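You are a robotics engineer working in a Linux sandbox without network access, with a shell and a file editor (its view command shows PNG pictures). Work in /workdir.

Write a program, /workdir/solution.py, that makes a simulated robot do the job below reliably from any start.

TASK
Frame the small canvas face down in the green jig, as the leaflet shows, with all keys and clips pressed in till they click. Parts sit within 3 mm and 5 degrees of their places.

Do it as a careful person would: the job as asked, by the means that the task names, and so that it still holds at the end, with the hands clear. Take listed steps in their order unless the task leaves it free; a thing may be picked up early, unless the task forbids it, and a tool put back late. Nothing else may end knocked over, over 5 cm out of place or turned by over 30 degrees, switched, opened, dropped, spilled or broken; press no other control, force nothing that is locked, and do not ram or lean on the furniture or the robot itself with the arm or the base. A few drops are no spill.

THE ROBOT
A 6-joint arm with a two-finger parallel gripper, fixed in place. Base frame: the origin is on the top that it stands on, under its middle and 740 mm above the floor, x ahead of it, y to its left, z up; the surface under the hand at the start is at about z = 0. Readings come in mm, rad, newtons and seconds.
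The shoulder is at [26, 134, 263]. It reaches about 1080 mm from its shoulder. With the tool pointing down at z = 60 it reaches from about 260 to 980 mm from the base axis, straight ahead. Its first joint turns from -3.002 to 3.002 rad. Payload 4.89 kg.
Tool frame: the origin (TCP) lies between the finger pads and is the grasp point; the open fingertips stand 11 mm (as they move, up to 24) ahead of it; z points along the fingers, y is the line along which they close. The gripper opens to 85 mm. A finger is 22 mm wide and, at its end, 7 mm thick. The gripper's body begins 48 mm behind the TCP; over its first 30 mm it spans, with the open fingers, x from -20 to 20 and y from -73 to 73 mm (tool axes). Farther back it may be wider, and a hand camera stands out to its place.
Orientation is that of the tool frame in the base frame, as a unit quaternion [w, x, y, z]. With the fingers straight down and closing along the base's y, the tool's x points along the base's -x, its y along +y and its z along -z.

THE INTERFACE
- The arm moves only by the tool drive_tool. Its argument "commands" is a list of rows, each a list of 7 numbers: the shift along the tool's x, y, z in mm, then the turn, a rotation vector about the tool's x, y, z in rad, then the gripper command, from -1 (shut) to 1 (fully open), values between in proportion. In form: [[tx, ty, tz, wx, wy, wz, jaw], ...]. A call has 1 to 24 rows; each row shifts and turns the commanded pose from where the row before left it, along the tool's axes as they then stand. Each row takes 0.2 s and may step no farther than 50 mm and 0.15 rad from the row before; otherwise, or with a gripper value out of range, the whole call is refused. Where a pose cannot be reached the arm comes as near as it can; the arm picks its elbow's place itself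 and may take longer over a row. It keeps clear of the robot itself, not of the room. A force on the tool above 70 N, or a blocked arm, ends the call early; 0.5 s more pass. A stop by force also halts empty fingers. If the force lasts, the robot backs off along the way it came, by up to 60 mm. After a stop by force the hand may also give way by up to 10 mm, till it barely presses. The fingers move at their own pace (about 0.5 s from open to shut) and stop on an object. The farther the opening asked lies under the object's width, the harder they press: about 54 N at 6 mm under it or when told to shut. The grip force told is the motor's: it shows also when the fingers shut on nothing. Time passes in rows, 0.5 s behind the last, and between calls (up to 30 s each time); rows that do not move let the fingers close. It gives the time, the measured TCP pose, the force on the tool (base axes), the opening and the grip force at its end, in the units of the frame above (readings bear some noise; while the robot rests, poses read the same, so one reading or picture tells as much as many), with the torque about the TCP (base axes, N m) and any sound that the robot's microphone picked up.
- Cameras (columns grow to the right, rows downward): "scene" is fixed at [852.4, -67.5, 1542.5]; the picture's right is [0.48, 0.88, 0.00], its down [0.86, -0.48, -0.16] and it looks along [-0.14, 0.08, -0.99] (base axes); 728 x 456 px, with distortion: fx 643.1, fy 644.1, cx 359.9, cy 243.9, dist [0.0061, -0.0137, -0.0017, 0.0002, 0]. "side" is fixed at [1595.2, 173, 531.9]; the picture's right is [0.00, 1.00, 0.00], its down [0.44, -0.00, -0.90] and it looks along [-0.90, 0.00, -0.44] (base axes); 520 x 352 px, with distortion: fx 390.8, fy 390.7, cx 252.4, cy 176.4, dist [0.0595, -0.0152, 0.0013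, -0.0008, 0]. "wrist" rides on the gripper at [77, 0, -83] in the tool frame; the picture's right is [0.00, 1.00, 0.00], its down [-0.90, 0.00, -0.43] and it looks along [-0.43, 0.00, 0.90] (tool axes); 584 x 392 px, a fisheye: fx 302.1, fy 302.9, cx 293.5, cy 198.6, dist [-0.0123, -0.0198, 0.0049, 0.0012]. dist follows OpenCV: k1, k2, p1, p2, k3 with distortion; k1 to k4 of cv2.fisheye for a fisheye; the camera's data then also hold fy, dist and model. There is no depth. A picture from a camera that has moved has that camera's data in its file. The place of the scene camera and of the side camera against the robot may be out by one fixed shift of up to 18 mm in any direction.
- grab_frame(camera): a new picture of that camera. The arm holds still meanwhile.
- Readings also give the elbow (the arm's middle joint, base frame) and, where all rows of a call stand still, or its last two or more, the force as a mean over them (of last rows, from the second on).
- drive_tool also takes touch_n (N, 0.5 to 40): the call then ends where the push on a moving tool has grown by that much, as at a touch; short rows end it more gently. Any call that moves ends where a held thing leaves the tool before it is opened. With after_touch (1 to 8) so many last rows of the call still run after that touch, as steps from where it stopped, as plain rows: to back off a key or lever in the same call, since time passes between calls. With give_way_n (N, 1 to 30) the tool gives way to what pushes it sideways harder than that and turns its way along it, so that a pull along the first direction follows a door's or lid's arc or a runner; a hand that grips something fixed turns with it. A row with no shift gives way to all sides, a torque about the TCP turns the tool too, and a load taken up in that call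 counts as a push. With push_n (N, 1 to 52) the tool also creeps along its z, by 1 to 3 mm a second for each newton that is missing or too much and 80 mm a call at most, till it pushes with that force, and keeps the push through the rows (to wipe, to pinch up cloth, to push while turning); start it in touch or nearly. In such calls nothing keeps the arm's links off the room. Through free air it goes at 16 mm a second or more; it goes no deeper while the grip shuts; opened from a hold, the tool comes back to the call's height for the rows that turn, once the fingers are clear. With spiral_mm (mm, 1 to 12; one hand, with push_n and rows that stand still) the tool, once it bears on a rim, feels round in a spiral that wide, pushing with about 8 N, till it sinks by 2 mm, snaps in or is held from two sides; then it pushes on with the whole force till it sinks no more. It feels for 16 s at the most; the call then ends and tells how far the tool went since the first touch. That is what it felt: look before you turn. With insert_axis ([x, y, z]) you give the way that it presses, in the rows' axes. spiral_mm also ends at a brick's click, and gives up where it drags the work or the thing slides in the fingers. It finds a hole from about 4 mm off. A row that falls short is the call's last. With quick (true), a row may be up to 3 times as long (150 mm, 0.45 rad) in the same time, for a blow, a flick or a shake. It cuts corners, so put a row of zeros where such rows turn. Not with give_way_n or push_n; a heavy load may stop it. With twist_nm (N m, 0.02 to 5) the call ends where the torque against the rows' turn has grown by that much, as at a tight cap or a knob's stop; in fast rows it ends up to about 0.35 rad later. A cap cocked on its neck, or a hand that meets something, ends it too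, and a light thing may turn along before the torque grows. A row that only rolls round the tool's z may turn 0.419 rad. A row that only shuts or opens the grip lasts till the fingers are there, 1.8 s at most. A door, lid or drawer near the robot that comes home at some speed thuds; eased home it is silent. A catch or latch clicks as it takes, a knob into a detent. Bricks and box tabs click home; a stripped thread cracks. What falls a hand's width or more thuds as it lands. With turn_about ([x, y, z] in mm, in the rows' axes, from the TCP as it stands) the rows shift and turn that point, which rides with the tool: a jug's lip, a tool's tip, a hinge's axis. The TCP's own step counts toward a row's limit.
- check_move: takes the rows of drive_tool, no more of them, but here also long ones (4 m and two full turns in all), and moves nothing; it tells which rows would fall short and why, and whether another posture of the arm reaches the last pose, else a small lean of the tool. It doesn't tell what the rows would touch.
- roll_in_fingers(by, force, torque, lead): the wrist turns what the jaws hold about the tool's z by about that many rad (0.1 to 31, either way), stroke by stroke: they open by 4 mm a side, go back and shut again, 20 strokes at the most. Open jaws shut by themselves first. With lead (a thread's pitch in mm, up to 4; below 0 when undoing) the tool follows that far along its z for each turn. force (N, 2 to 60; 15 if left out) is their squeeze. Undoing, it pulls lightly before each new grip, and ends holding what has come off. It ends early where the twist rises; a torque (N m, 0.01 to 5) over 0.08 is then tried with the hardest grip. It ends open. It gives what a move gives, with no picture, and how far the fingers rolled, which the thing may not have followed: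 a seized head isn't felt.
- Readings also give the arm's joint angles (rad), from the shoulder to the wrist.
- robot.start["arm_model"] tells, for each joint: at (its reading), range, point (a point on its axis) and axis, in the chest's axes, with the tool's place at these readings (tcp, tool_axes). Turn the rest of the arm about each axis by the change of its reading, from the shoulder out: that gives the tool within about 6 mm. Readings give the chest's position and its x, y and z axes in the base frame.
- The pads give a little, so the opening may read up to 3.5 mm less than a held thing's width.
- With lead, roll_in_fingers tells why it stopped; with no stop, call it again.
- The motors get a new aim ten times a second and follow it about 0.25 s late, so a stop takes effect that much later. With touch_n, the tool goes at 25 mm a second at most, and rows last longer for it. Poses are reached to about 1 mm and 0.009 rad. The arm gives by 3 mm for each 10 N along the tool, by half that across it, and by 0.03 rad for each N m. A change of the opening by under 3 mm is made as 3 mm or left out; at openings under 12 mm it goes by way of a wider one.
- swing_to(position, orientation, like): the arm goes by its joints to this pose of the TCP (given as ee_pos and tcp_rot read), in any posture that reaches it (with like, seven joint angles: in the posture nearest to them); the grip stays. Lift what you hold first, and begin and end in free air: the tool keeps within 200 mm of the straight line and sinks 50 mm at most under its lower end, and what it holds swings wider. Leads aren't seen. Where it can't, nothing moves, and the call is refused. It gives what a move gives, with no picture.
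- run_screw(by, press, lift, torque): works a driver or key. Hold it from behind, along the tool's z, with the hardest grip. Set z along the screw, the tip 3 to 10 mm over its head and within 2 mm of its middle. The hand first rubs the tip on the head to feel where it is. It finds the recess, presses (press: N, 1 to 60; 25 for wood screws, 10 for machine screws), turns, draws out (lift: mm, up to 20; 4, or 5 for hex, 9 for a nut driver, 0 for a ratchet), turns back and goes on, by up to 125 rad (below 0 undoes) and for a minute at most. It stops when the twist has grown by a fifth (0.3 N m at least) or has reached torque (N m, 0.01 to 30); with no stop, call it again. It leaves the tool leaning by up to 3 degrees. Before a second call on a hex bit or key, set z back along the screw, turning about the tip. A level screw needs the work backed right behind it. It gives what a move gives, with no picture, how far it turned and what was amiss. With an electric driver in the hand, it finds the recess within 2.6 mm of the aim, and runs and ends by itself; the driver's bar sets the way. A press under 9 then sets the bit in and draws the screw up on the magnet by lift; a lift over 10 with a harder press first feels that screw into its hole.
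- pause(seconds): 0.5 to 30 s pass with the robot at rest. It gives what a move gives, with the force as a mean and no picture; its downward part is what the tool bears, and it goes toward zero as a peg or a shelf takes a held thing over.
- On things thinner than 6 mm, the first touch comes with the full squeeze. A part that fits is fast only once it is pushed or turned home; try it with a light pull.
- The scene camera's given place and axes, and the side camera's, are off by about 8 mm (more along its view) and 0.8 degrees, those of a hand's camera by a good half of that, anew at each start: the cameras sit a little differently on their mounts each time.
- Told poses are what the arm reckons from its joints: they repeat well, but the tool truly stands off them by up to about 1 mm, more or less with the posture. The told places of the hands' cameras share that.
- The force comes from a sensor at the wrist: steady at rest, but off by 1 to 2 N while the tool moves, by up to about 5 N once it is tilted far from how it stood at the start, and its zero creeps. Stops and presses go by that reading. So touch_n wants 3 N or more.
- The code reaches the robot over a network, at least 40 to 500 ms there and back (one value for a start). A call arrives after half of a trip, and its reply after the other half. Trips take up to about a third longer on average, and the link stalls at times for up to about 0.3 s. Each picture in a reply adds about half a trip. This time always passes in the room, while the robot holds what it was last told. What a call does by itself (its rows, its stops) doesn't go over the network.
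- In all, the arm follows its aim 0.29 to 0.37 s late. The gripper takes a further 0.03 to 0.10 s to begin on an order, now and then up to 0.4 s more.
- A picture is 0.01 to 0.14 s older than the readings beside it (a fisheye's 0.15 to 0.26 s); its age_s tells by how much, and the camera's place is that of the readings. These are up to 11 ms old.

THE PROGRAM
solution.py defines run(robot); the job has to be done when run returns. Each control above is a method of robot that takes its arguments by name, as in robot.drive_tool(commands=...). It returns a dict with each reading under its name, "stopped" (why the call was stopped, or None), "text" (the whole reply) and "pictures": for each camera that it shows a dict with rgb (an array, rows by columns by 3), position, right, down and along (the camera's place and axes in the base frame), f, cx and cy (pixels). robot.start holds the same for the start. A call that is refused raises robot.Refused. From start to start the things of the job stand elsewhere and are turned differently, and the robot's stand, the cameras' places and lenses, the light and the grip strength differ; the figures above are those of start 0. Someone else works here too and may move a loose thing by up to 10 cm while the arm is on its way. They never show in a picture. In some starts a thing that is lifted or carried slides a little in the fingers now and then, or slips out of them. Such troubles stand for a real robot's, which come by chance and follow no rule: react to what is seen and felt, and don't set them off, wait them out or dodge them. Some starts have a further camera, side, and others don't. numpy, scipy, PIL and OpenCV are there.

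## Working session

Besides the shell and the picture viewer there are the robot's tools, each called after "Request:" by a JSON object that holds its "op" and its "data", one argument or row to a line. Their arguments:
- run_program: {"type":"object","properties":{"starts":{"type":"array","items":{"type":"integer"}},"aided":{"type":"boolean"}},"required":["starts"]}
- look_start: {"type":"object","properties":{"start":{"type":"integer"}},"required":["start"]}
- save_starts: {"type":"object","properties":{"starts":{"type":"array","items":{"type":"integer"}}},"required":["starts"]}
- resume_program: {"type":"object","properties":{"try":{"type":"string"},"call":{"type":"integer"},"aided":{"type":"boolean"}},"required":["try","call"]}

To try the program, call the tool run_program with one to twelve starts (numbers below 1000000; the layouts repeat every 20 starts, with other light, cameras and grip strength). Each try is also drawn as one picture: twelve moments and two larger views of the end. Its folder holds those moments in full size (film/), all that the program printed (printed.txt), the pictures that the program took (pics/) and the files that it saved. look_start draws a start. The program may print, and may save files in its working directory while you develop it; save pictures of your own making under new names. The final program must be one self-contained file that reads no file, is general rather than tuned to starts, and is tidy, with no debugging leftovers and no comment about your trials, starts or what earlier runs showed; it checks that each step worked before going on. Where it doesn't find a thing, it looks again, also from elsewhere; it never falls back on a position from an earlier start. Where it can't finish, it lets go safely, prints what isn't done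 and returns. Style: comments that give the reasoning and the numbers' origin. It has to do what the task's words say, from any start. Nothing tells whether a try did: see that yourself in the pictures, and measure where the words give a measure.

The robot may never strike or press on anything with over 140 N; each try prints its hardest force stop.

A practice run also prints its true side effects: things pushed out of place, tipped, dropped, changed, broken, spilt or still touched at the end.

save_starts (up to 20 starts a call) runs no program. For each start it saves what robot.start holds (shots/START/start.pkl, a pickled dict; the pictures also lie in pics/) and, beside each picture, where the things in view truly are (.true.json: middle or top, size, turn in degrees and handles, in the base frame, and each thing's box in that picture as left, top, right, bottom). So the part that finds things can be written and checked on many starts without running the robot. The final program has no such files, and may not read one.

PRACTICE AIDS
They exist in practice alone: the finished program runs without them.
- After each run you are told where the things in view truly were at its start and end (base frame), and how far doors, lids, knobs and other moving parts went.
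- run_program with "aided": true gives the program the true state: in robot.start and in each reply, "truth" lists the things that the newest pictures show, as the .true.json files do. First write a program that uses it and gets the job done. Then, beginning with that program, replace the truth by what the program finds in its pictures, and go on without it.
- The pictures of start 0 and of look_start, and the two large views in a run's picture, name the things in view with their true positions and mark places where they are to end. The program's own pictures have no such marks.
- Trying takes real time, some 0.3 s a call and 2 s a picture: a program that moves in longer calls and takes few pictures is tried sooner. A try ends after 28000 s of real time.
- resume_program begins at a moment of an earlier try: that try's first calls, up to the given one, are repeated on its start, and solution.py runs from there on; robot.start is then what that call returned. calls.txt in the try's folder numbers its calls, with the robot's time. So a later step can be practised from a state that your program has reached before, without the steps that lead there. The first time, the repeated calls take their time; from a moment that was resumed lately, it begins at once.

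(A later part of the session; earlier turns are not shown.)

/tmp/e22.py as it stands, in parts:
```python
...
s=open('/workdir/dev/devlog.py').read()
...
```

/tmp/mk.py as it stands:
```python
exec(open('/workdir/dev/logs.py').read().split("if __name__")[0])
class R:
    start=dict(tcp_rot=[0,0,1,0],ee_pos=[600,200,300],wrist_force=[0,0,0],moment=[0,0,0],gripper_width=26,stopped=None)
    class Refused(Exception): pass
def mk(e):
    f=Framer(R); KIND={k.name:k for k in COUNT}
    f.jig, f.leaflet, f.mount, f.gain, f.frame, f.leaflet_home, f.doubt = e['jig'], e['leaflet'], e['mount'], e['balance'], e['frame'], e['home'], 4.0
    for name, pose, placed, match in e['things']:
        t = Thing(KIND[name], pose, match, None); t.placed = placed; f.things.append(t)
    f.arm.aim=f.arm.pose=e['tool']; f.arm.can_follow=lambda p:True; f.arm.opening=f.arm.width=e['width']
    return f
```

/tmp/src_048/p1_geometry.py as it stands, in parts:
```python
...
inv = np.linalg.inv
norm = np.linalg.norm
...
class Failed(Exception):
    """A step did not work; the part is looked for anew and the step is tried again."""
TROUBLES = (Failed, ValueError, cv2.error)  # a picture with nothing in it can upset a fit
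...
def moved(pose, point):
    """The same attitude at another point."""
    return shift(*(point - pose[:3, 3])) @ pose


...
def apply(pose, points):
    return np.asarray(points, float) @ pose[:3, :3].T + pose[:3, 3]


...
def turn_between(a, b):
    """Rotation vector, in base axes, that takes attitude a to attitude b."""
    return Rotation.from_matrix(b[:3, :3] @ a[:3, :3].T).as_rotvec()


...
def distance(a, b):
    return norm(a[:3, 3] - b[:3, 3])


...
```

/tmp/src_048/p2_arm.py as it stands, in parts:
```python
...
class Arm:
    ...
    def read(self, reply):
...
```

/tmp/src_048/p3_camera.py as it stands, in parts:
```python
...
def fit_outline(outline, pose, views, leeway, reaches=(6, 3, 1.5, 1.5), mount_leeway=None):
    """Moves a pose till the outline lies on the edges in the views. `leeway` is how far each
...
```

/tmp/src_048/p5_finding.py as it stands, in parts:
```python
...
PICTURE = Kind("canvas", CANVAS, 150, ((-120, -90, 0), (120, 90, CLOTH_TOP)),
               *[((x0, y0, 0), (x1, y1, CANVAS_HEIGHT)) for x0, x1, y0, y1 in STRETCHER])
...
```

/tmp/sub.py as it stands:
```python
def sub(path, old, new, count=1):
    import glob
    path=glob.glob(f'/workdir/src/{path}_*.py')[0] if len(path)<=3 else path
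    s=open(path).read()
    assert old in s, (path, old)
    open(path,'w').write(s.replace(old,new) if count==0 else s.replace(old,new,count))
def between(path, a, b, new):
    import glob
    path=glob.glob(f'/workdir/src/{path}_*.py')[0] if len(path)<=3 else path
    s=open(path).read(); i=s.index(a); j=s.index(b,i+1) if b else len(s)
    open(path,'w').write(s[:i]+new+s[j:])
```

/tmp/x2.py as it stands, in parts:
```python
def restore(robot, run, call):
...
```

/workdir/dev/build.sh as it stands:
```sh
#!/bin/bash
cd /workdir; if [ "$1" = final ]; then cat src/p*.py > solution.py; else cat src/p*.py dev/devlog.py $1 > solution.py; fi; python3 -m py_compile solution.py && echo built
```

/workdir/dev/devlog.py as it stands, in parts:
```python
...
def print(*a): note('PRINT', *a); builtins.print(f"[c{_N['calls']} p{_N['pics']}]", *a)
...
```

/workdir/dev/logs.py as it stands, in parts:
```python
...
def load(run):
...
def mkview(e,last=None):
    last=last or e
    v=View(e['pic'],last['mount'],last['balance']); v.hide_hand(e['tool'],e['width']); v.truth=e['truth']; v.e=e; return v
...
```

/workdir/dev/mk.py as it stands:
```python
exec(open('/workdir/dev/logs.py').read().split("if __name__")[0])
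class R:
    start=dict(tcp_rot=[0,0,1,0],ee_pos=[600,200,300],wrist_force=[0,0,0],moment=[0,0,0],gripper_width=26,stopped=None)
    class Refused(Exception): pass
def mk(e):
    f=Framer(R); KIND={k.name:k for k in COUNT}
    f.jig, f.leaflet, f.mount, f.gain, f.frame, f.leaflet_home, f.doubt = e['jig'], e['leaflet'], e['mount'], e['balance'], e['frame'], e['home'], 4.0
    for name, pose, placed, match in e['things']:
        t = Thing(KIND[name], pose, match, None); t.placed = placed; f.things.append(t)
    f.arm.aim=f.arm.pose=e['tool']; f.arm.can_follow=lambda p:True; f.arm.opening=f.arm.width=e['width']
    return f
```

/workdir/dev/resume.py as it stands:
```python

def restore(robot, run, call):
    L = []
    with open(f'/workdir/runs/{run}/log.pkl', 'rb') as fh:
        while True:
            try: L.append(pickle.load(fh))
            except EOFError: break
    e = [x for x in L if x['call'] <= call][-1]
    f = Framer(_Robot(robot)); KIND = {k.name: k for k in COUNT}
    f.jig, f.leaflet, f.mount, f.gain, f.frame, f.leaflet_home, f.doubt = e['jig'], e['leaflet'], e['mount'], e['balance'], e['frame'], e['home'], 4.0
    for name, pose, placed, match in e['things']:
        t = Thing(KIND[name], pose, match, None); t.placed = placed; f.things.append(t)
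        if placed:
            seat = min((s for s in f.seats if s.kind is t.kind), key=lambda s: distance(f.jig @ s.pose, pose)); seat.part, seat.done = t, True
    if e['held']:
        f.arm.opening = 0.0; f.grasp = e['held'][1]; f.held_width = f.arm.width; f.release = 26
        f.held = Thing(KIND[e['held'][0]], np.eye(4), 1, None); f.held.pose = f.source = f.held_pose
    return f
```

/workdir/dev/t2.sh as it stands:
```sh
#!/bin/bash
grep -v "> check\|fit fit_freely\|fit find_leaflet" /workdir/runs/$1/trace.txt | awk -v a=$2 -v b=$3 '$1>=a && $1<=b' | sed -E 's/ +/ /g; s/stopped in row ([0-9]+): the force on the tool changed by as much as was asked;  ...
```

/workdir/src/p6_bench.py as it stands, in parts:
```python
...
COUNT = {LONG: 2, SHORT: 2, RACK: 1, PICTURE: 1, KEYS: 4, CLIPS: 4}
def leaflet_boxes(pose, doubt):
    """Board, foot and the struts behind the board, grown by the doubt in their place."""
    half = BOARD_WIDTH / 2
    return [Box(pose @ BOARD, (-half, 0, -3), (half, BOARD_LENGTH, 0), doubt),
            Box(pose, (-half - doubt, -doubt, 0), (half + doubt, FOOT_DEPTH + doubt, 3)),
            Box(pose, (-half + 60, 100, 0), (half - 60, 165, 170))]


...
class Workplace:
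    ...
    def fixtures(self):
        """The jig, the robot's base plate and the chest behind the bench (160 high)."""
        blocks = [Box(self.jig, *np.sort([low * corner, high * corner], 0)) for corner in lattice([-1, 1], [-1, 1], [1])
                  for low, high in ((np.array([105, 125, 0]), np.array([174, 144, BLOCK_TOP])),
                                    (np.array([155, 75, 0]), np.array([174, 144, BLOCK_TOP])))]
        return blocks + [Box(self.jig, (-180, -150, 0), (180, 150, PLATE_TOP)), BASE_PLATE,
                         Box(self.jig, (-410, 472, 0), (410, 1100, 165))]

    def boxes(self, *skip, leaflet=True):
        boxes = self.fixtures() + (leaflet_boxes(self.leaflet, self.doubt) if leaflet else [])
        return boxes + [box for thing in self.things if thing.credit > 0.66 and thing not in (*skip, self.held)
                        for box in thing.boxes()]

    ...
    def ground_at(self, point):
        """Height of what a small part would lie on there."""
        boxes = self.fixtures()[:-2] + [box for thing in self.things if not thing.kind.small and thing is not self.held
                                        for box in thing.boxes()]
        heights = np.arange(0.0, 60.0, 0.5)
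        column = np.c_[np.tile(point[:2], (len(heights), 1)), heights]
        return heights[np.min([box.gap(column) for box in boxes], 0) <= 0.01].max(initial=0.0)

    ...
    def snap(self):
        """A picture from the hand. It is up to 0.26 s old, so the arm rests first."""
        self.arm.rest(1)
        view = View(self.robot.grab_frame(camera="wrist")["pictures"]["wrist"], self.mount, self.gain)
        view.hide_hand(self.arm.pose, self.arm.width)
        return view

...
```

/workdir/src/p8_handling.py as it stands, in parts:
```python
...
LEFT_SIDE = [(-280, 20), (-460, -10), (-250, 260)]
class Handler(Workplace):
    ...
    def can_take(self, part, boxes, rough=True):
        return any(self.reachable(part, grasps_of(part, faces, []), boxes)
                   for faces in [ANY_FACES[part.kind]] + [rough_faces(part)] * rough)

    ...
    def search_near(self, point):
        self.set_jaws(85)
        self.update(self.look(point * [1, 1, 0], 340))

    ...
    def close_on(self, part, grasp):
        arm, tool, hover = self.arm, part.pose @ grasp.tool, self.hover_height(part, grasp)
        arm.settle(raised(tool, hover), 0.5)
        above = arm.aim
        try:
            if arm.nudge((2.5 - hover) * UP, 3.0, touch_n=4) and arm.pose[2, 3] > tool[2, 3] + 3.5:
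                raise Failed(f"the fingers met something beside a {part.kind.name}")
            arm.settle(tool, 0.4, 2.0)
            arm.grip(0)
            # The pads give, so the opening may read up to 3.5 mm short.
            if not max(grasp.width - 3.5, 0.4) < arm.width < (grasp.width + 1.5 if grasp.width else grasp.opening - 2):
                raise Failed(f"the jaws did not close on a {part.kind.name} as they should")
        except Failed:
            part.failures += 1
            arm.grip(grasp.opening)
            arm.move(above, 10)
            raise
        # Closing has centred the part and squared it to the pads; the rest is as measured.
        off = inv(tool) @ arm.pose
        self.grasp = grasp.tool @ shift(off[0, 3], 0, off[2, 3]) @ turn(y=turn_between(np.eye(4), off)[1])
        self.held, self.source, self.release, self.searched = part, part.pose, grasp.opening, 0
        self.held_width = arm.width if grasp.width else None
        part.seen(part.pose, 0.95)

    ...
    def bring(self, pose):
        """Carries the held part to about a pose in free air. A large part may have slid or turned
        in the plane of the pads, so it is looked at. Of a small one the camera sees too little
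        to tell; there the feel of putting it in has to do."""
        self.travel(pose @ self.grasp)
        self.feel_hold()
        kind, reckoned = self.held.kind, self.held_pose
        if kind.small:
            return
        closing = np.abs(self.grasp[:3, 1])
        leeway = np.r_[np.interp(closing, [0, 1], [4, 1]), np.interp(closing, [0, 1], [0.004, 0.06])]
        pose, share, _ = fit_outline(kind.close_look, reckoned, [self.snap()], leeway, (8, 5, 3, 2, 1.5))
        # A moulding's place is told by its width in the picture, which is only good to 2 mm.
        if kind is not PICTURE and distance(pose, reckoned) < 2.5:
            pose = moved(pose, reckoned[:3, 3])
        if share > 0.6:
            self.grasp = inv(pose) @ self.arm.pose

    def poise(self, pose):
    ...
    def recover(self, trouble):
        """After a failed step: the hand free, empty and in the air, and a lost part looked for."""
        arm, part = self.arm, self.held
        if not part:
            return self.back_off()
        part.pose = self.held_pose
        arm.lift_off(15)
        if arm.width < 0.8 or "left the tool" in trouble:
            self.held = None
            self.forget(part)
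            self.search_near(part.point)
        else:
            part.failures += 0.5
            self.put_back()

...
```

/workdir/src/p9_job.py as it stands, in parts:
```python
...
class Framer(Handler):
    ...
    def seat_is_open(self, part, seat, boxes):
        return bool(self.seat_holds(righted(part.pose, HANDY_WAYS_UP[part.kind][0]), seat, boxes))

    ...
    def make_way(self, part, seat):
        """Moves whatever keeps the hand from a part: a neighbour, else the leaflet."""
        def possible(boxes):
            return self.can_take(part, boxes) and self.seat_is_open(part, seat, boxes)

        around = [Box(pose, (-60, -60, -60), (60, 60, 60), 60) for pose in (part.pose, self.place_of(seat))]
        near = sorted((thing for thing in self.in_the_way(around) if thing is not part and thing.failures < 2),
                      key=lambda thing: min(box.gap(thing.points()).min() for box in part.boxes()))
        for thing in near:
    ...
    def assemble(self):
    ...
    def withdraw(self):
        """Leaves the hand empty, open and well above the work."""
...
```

View /workdir/view/a.jpg

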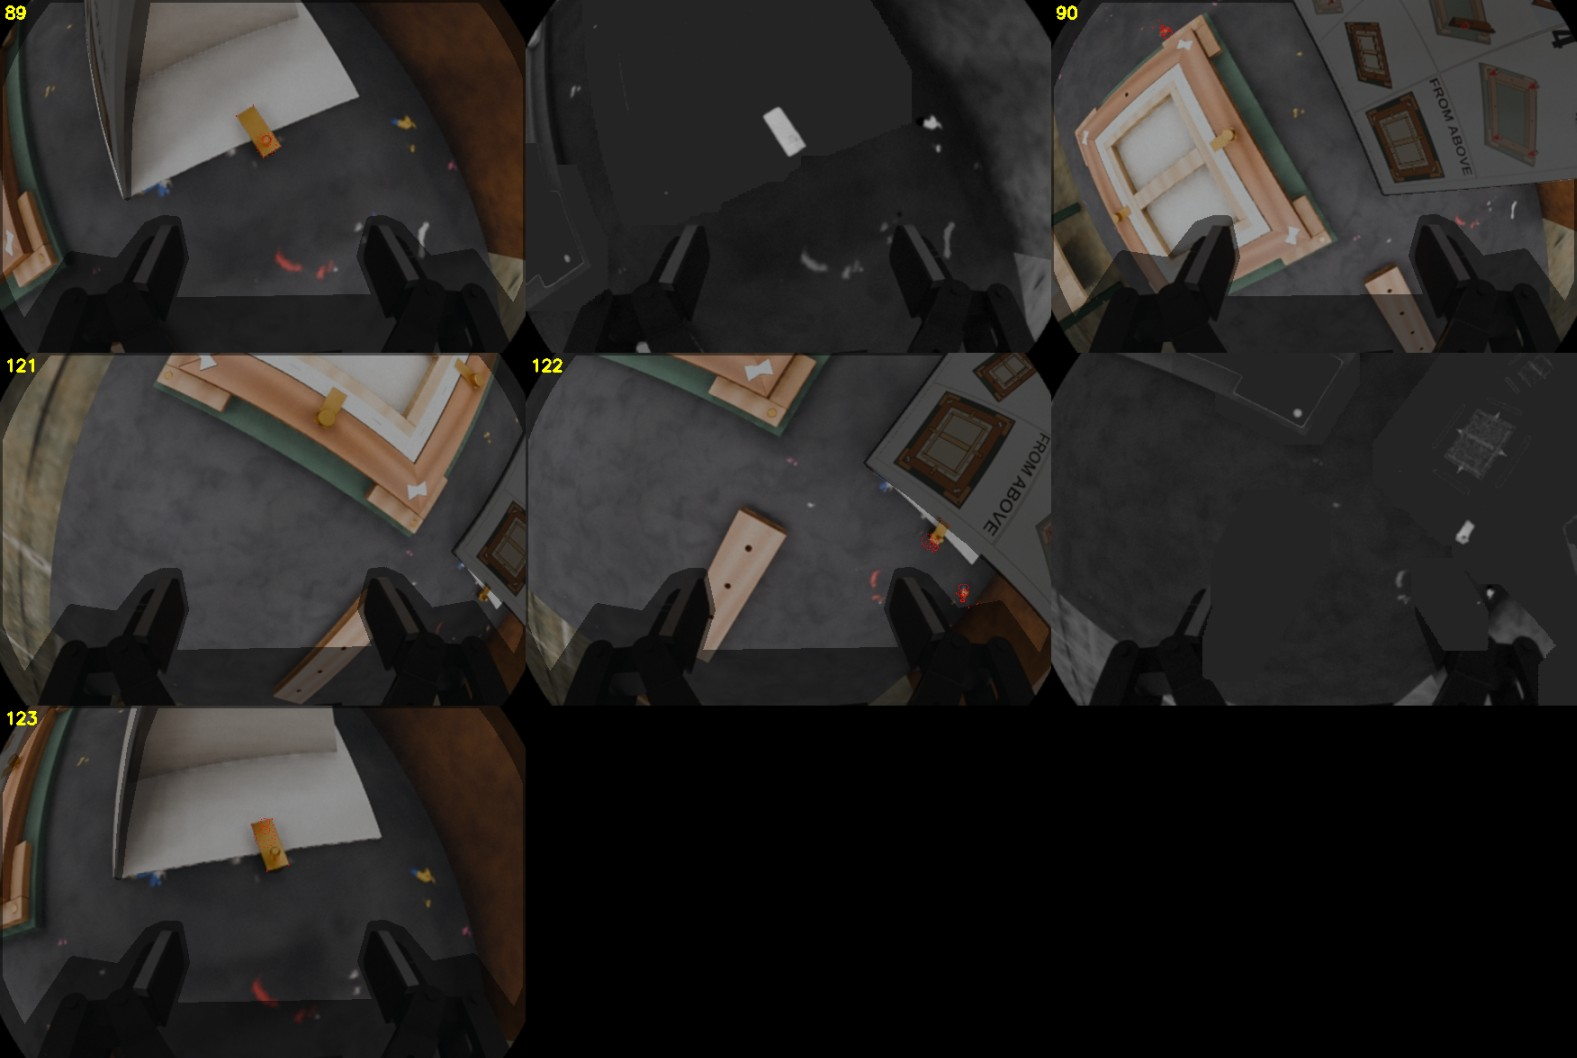

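```bash
cd /workdir; cat > /tmp/e2.py <<'EOF'
exec(open('/tmp/sub.py').read())
sub('p6','''        boxes = self.fixtures()[:-2] + [box for thing in self.things if not thing.kind.small and thing is not self.held
                                        for box in thing.boxes()]
''','''        boxes = self.fixtures()[:-2] + leaflet_boxes(self.leaflet, -8)[1:2]
        boxes += [box for thing in self.things if not thing.kind.small and thing is not self.held
                  for box in thing.boxes()]
''')
sub('p9','''        def possible(boxes):
            return self.can_take(part, boxes) and self.seat_is_open(part, seat, boxes)

''','''        def possible(boxes):
            return self.can_take(part, boxes, rough) and self.seat_is_open(part, seat, boxes)

        rough = part.failures >= 1  # such holds are apt to slip, so room for a proper one is sought first
        part.failures += 0.5
''')
sub('p9','''        part.failures += 1
        raise Failed(f"a {part.kind.name} cannot be taken where it lies")''','''        part.failures += 0.5
        raise Failed(f"a {part.kind.name} cannot be taken where it lies")''')
sub('p8','''        pose, share, _ = fit_outline(kind.close_look, reckoned, [self.snap()], leeway, (8, 5, 3, 2, 1.5))
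        # A moulding's place is told by its width in the picture, which is only good to 2 mm.
        if kind is not PICTURE and distance(pose, reckoned) < 2.5:
            pose = moved(pose, reckoned[:3, 3])
        if share > 0.6:
            self.grasp = inv(pose) @ self.arm.pose
''','''        view = self.snap()
        for look in dict.fromkeys([kind.close_look, kind.look]):
            pose, share, _ = fit_outline(look, reckoned, [view], leeway, (8, 5, 3, 2, 1.5))
            # The jaws centre the part, so a fit that has it off to one side has found a wrong edge.
            if share > 0.6 and abs(closing @ apply(inv(reckoned), pose[:3, 3])) < 2:
                # A moulding's place is told by its width in the picture, which is only good to 2 mm.
                if kind is not PICTURE and distance(pose, reckoned) < 2.5:
                    pose = moved(pose, reckoned[:3, 3])
                self.grasp = inv(pose) @ self.arm.pose
                return
''')
EOF
python3 /tmp/e2.py
cat > /tmp/b2.py <<'EOF'
exec(open('/workdir/dev/mk.py').read())
import glob
KIND={k.name:k for k in COUNT}
rows={}
for run in sorted(glob.glob('runs/048_*')+glob.glob('runs/038_*')):
    run=run[5:]
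    for i,e in enumerate(load(run)):
        if not e['by'].startswith('bring'): continue
        kind=KIND[e['held'][0]]; grasp=e['held'][1]; reck=e['tool']@inv(grasp); v=mkview(e)
        closing=np.abs(grasp[:3,1])
        leeway = np.r_[np.interp(closing, [0, 1], [4, 1]), np.interp(closing, [0, 1], [0.004, 0.06])]
        out=[]
        for look in dict.fromkeys([kind.close_look, kind.look]):
            pose,share,_=fit_outline(look,reck,[v],leeway,(8,5,3,2,1.5))
            d=inv(reck)@pose; out.append(np.r_[share,closing@d[:3,3],d[:3,3],np.degrees(turn_between(np.eye(4),d))])
            if share>0.6 and abs(out[-1][1])<2: break
        rows.setdefault(kind.name,[]).append(out[0])
        if len(out)>1 or not(share>0.6 and abs(out[-1][1])<2) or norm(out[-1][2:5])>2.5 and kind is not PICTURE: print(run,i,kind.name,*[o.round(1) for o in out])
for k,R in rows.items(): print(k,len(R),np.percentile(np.array(R)[:,1],[0,10,50,90,100]))
EOF
export OMP_NUM_THREADS=1; python3 /tmp/b2.py
```

```text
038_start40 34 short moulding [ 1.  -1.1  0.7 -1.1 -2.8  0.  -0.1  0.2]
038_start40 36 short moulding [ 1.   1.  -2.4  1.   0.4  0.   1.9  0. ]
038_start40 57 short moulding [ 1.  -0.4 -1.8 -0.4 -3.   0.   1.6 -0.1]
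038_start50 54 short moulding [ 0.9  0.2  2.1  0.2  1.3 -0.  -2.4  0.1]
038_start56 29 long moulding [ 1.   0.1 -0.4  0.1 -4.5 -0.   0.1 -0.1]
038_start56 33 short moulding [ 0.9  0.5  0.2  0.5 -3.3  0.  -0.2 -0.1]
038_start57 24 long moulding [ 1.   0.7  2.7  0.7  1.   0.  -3.5  0. ]
038_start57 29 long moulding [ 1.   0.3  3.3  0.3  0.5  0.  -4.   0. ]
048_start58 52 short moulding [  0.8  -3.1  -9.7  -3.1 -17.   -0.1   0.2  -0. ] [ 1.  -0.4 -0.2 -0.4 -5.7  0.  -0.5 -0.1]
048_start58 54 short moulding [ 1.   2.5 15.6  2.5 11.9  0.1 -7.1 -0.1] [ 0.9  2.4 14.9  2.3 11.3 -0.1 -7.1 -0.1]
048_start58 57 short moulding [ 0.8 -3.2 -5.6 -3.2 -9.6 -0.  -0.1  0.2] [ 0.9 -0.6  0.5 -0.6  1.1  0.  -0.6  0.1]
048_start60 35 short moulding [ 0.9  0.6 -0.6  0.6 -3.2 -0.   0.3 -0.1]
048_start60 64 canvas [ 0.3 -0.5 -0.5  0.2 -2.3  5.   0.1  0. ]
long moulding 55 [-1.15 -0.54  0.06  0.57  0.85]
short moulding 95 [-3.2  -0.65 -0.01  0.63  2.48]
canvas 29 [-1.1  -0.81  0.19  0.83  1.06]
```

```bash
cd /workdir; cat dev/resume.py > /tmp/x2.py; cat >> /tmp/x2.py <<'EOF'
def run(robot):
    f = restore(robot, '048_start63', 895)
    f.set_up = f.free_shoulder = lambda: None
    sv = f.survey
    f.survey = lambda spots, **k: None if spots is LEFT_SIDE else sv(spots, **k)
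    f.things = [t for t in f.things if t.placed or not t.kind.small]
    try:
        f.search_near(np.array([445., 505, 0]))
        f.assemble()
    except TROUBLES as trouble:
        print("giving up:", trouble)
    f.withdraw()
    print([s.kind.name for s in f.seats if not s.done])
EOF
dev/build.sh /tmp/x2.py; sed -n 893,897p runs/048_start63/calls.txt | cut -c1-120
```

```text
built
893 1672.2 s drive_tool
894 1673.5 s drive_tool
895 1674.0 s grab_frame
896 1678.5 s check_move
897 1680.7 s drive_tool
```

Request:
{"op": "resume_program", "data": {
  "try": "048_start63",
  "call": 895
}}

```text
start 63: the program ran to its end; ended at 2009 s after 180 calls; force stops 0; side effects: none; picture: runs/049_start63/film.png
truly, at the start (base frame, mm): long frame moulding middle [409.0, -15.0, 12.0], turned 137.0 degrees; short frame moulding middle [318.0, -176.0, 12.0], turned 132.0 degrees; long frame moulding middle [323.0, -67.0, 12.0], turned -49.0 degrees; short frame moulding middle [231.0, -244.0, 12.0], turned -58.0 degrees; small canvas middle [865.0, 347.0, 9.0], turned 44.0 degrees; dovetail key middle [492.0, 309.0, 8.0], turned 71.0 degrees; canvas clip middle [455.0, 497.0, 7.0], turned 23.0 degrees; dovetail key middle [551.0, 406.0, 8.0], turned -131.0 degrees; canvas clip middle [796.0, 489.0, 7.0], turned -42.0 degrees; dovetail key middle [684.0, 315.0, 8.0], turned 42.0 degrees; canvas clip middle [612.0, 654.0, 7.0], turned 99.0 degrees; dovetail key middle [837.0, 634.0, 8.0], turned -113.0 degrees; canvas clip middle [927.0, 541.0, 7.0], turned -34.0 degrees; leaflet middle [297.0, 334.0, 133.0], turned 48.0 degrees
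truly, at the end (base frame, mm): long frame moulding middle [488.0, 220.0, 24.0], turned -135.0 degrees; short frame moulding middle [657.0, 241.0, 24.0], turned 135.0 degrees; long frame moulding middle [637.0, 72.0, 24.0], turned 45.0 degrees; short frame moulding middle [468.0, 51.0, 24.0], turned -45.0 degrees; small canvas middle [563.0, 145.0, 27.0], turned 45.0 degrees; dovetail key middle [737.0, 167.0, 28.0], turned 44.0 degrees; canvas clip middle [474.0, 57.0, 37.0], turned -46.0 degrees; dovetail key middle [584.0, 319.0, 28.0], turned 135.0 degrees; canvas clip middle [495.0, 214.0, 37.0], turned -134.0 degrees; dovetail key middle [542.0, -28.0, 28.0], turned -46.0 degrees; canvas clip middle [631.0, 78.0, 37.0], turned 44.0 degrees; dovetail key middle [389.0, 124.0, 28.0], turned -135.0 degrees; canvas clip middle [652.0, 234.0, 37.0], turned 136.0 degrees; leaflet middle [295.0, 336.0, 133.0], turned 48.0 degrees
[c82 p9] trying again: a clip was not where it had been
[c180 p19] []
```

```bash
cd /workdir; bash dev/t2.sh 049_start63 0 200 150 | head -70
```

```text
0 p0 search_near 
4 p1 fill <seat clip [-136. -0.]>
16 p4 take <clip [169. 339. 14.] m0.91 f0> <g o40 w0.14>
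21 p5 fit take 0.94 [-0.2 0.6 0. -0. 0. -0.7]
21 p5 fit take 0.92 [ 0. -0.3 0. -0. -0. 0.4]
21 p5 close_on <clip [169. 339. 14.] m0.91 f0> <g o40 w0.14>
33 p5 = [178.8 339.3 15. ]/-176.5 F [-0.74 -2.14 0.81] M [ 0.24 -0.04 -0.21] w 14.0
33 p5 set_down [245.5 251.7 12. ]/123.4
41 p5 > TOUCH r6 [561.4 484.8 25.8] [-2.9 0.3 1.3]
47 p6 take <clip [240. 261. 11.] m0.99 f0> <g o26 w1.20>
52 p7 fit take 0.98 [-0.1 0.2 0. 0. -0. 0.2]
52 p7 fit take 0.98 [ 0. -0.1 0. 0. 0. -0. ]
52 p7 close_on <clip [240. 261. 11.] m0.99 f0> <g o26 w1.20>
63 p7 = [239.2 250.9 12. ]/88.6 F [-0.63 -0.31 -0.1 ] M [ 0.04 -0.08 0.02] w 14.0
63 p7 set_down [202.9 194.9 12.1]/119.1
77 p8 search_near 
82 p9 PRINT trying again: a clip was not where it had been
82 p9 recover a clip
82 p9 fill <seat clip [-136. -0.]>
90 p11 fit size_up 0.84 [-0. -0.5 0. 1. -0. 0.5]
90 p11 take <clip [209. 184. 16.] m0.76 f0> <g o26 w1.06>
95 p12 fit take 0.86 [-0.2 0. 0.4 0.3 -0. 0.1]
95 p12 fit take 0.83 [ 0.1 0.2 -0.2 -0.4 -0. -0.2]
95 p12 close_on <clip [209. 185. 16.] m0.76 f0> <g o26 w1.06>
105 p12 = [206.9 187. 6.6]/-59.2 F [-0.5 -1.31 0.56] M [ 0.18 -0.02 -0.03] w 13.5
109 p13 fit stand_clip 0.00 [ 0. 0. 0. 0. 0. -0.]
109 p13 sink [-135.9 0.2 37. ]/-135.1 13.0 1.5 
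115 p13 > TOUCH r6 [465.1 34.5 63.2] [-2.8 1. 1.2]
116 p13 = True [-136.1 -0.5 38. ]/-135.0 F [-2.8 1.7 5.9] M [-0.18 -0.15 -0.32] w 13.5
122 p14 tab -91.2 [0.47 0.19] []
122 p14 turn_clip <clip [-143. -7. 38.] m0.95 f0> [-135.4 -0. 37. ]/-0.1
124 p14 close_on <clip [-143. -7. 38.] m0.95 f0> <g o26 w1.27>
135 p14 = [-135.3 -0.2 37. ]/-136.1 F [-0.74 -0.62 0. ] M [ 0.08 -0.09 0.02] w 14.0
142 p15 tab 43.5 [1.41 1.14] []
142 p15 press 
153 p15 > snap [466.9 50.9 71.1] [-6.4 0.6 24. ]
154 p15 = True -0.900 F [ 0. -0.8 -0.2] M [0.11 0. 0. ] w 0.0
154 p15 shift_leaflet 
163 p17 slide_leaflet 
180 p19 PRINT []
```

```bash
cd /workdir; dev/build.sh; awk 'length>120{print FILENAME": "FNR}' src/*; rm -rf /tmp/src_050; cp -r src /tmp/src_050
```

```text
built
```

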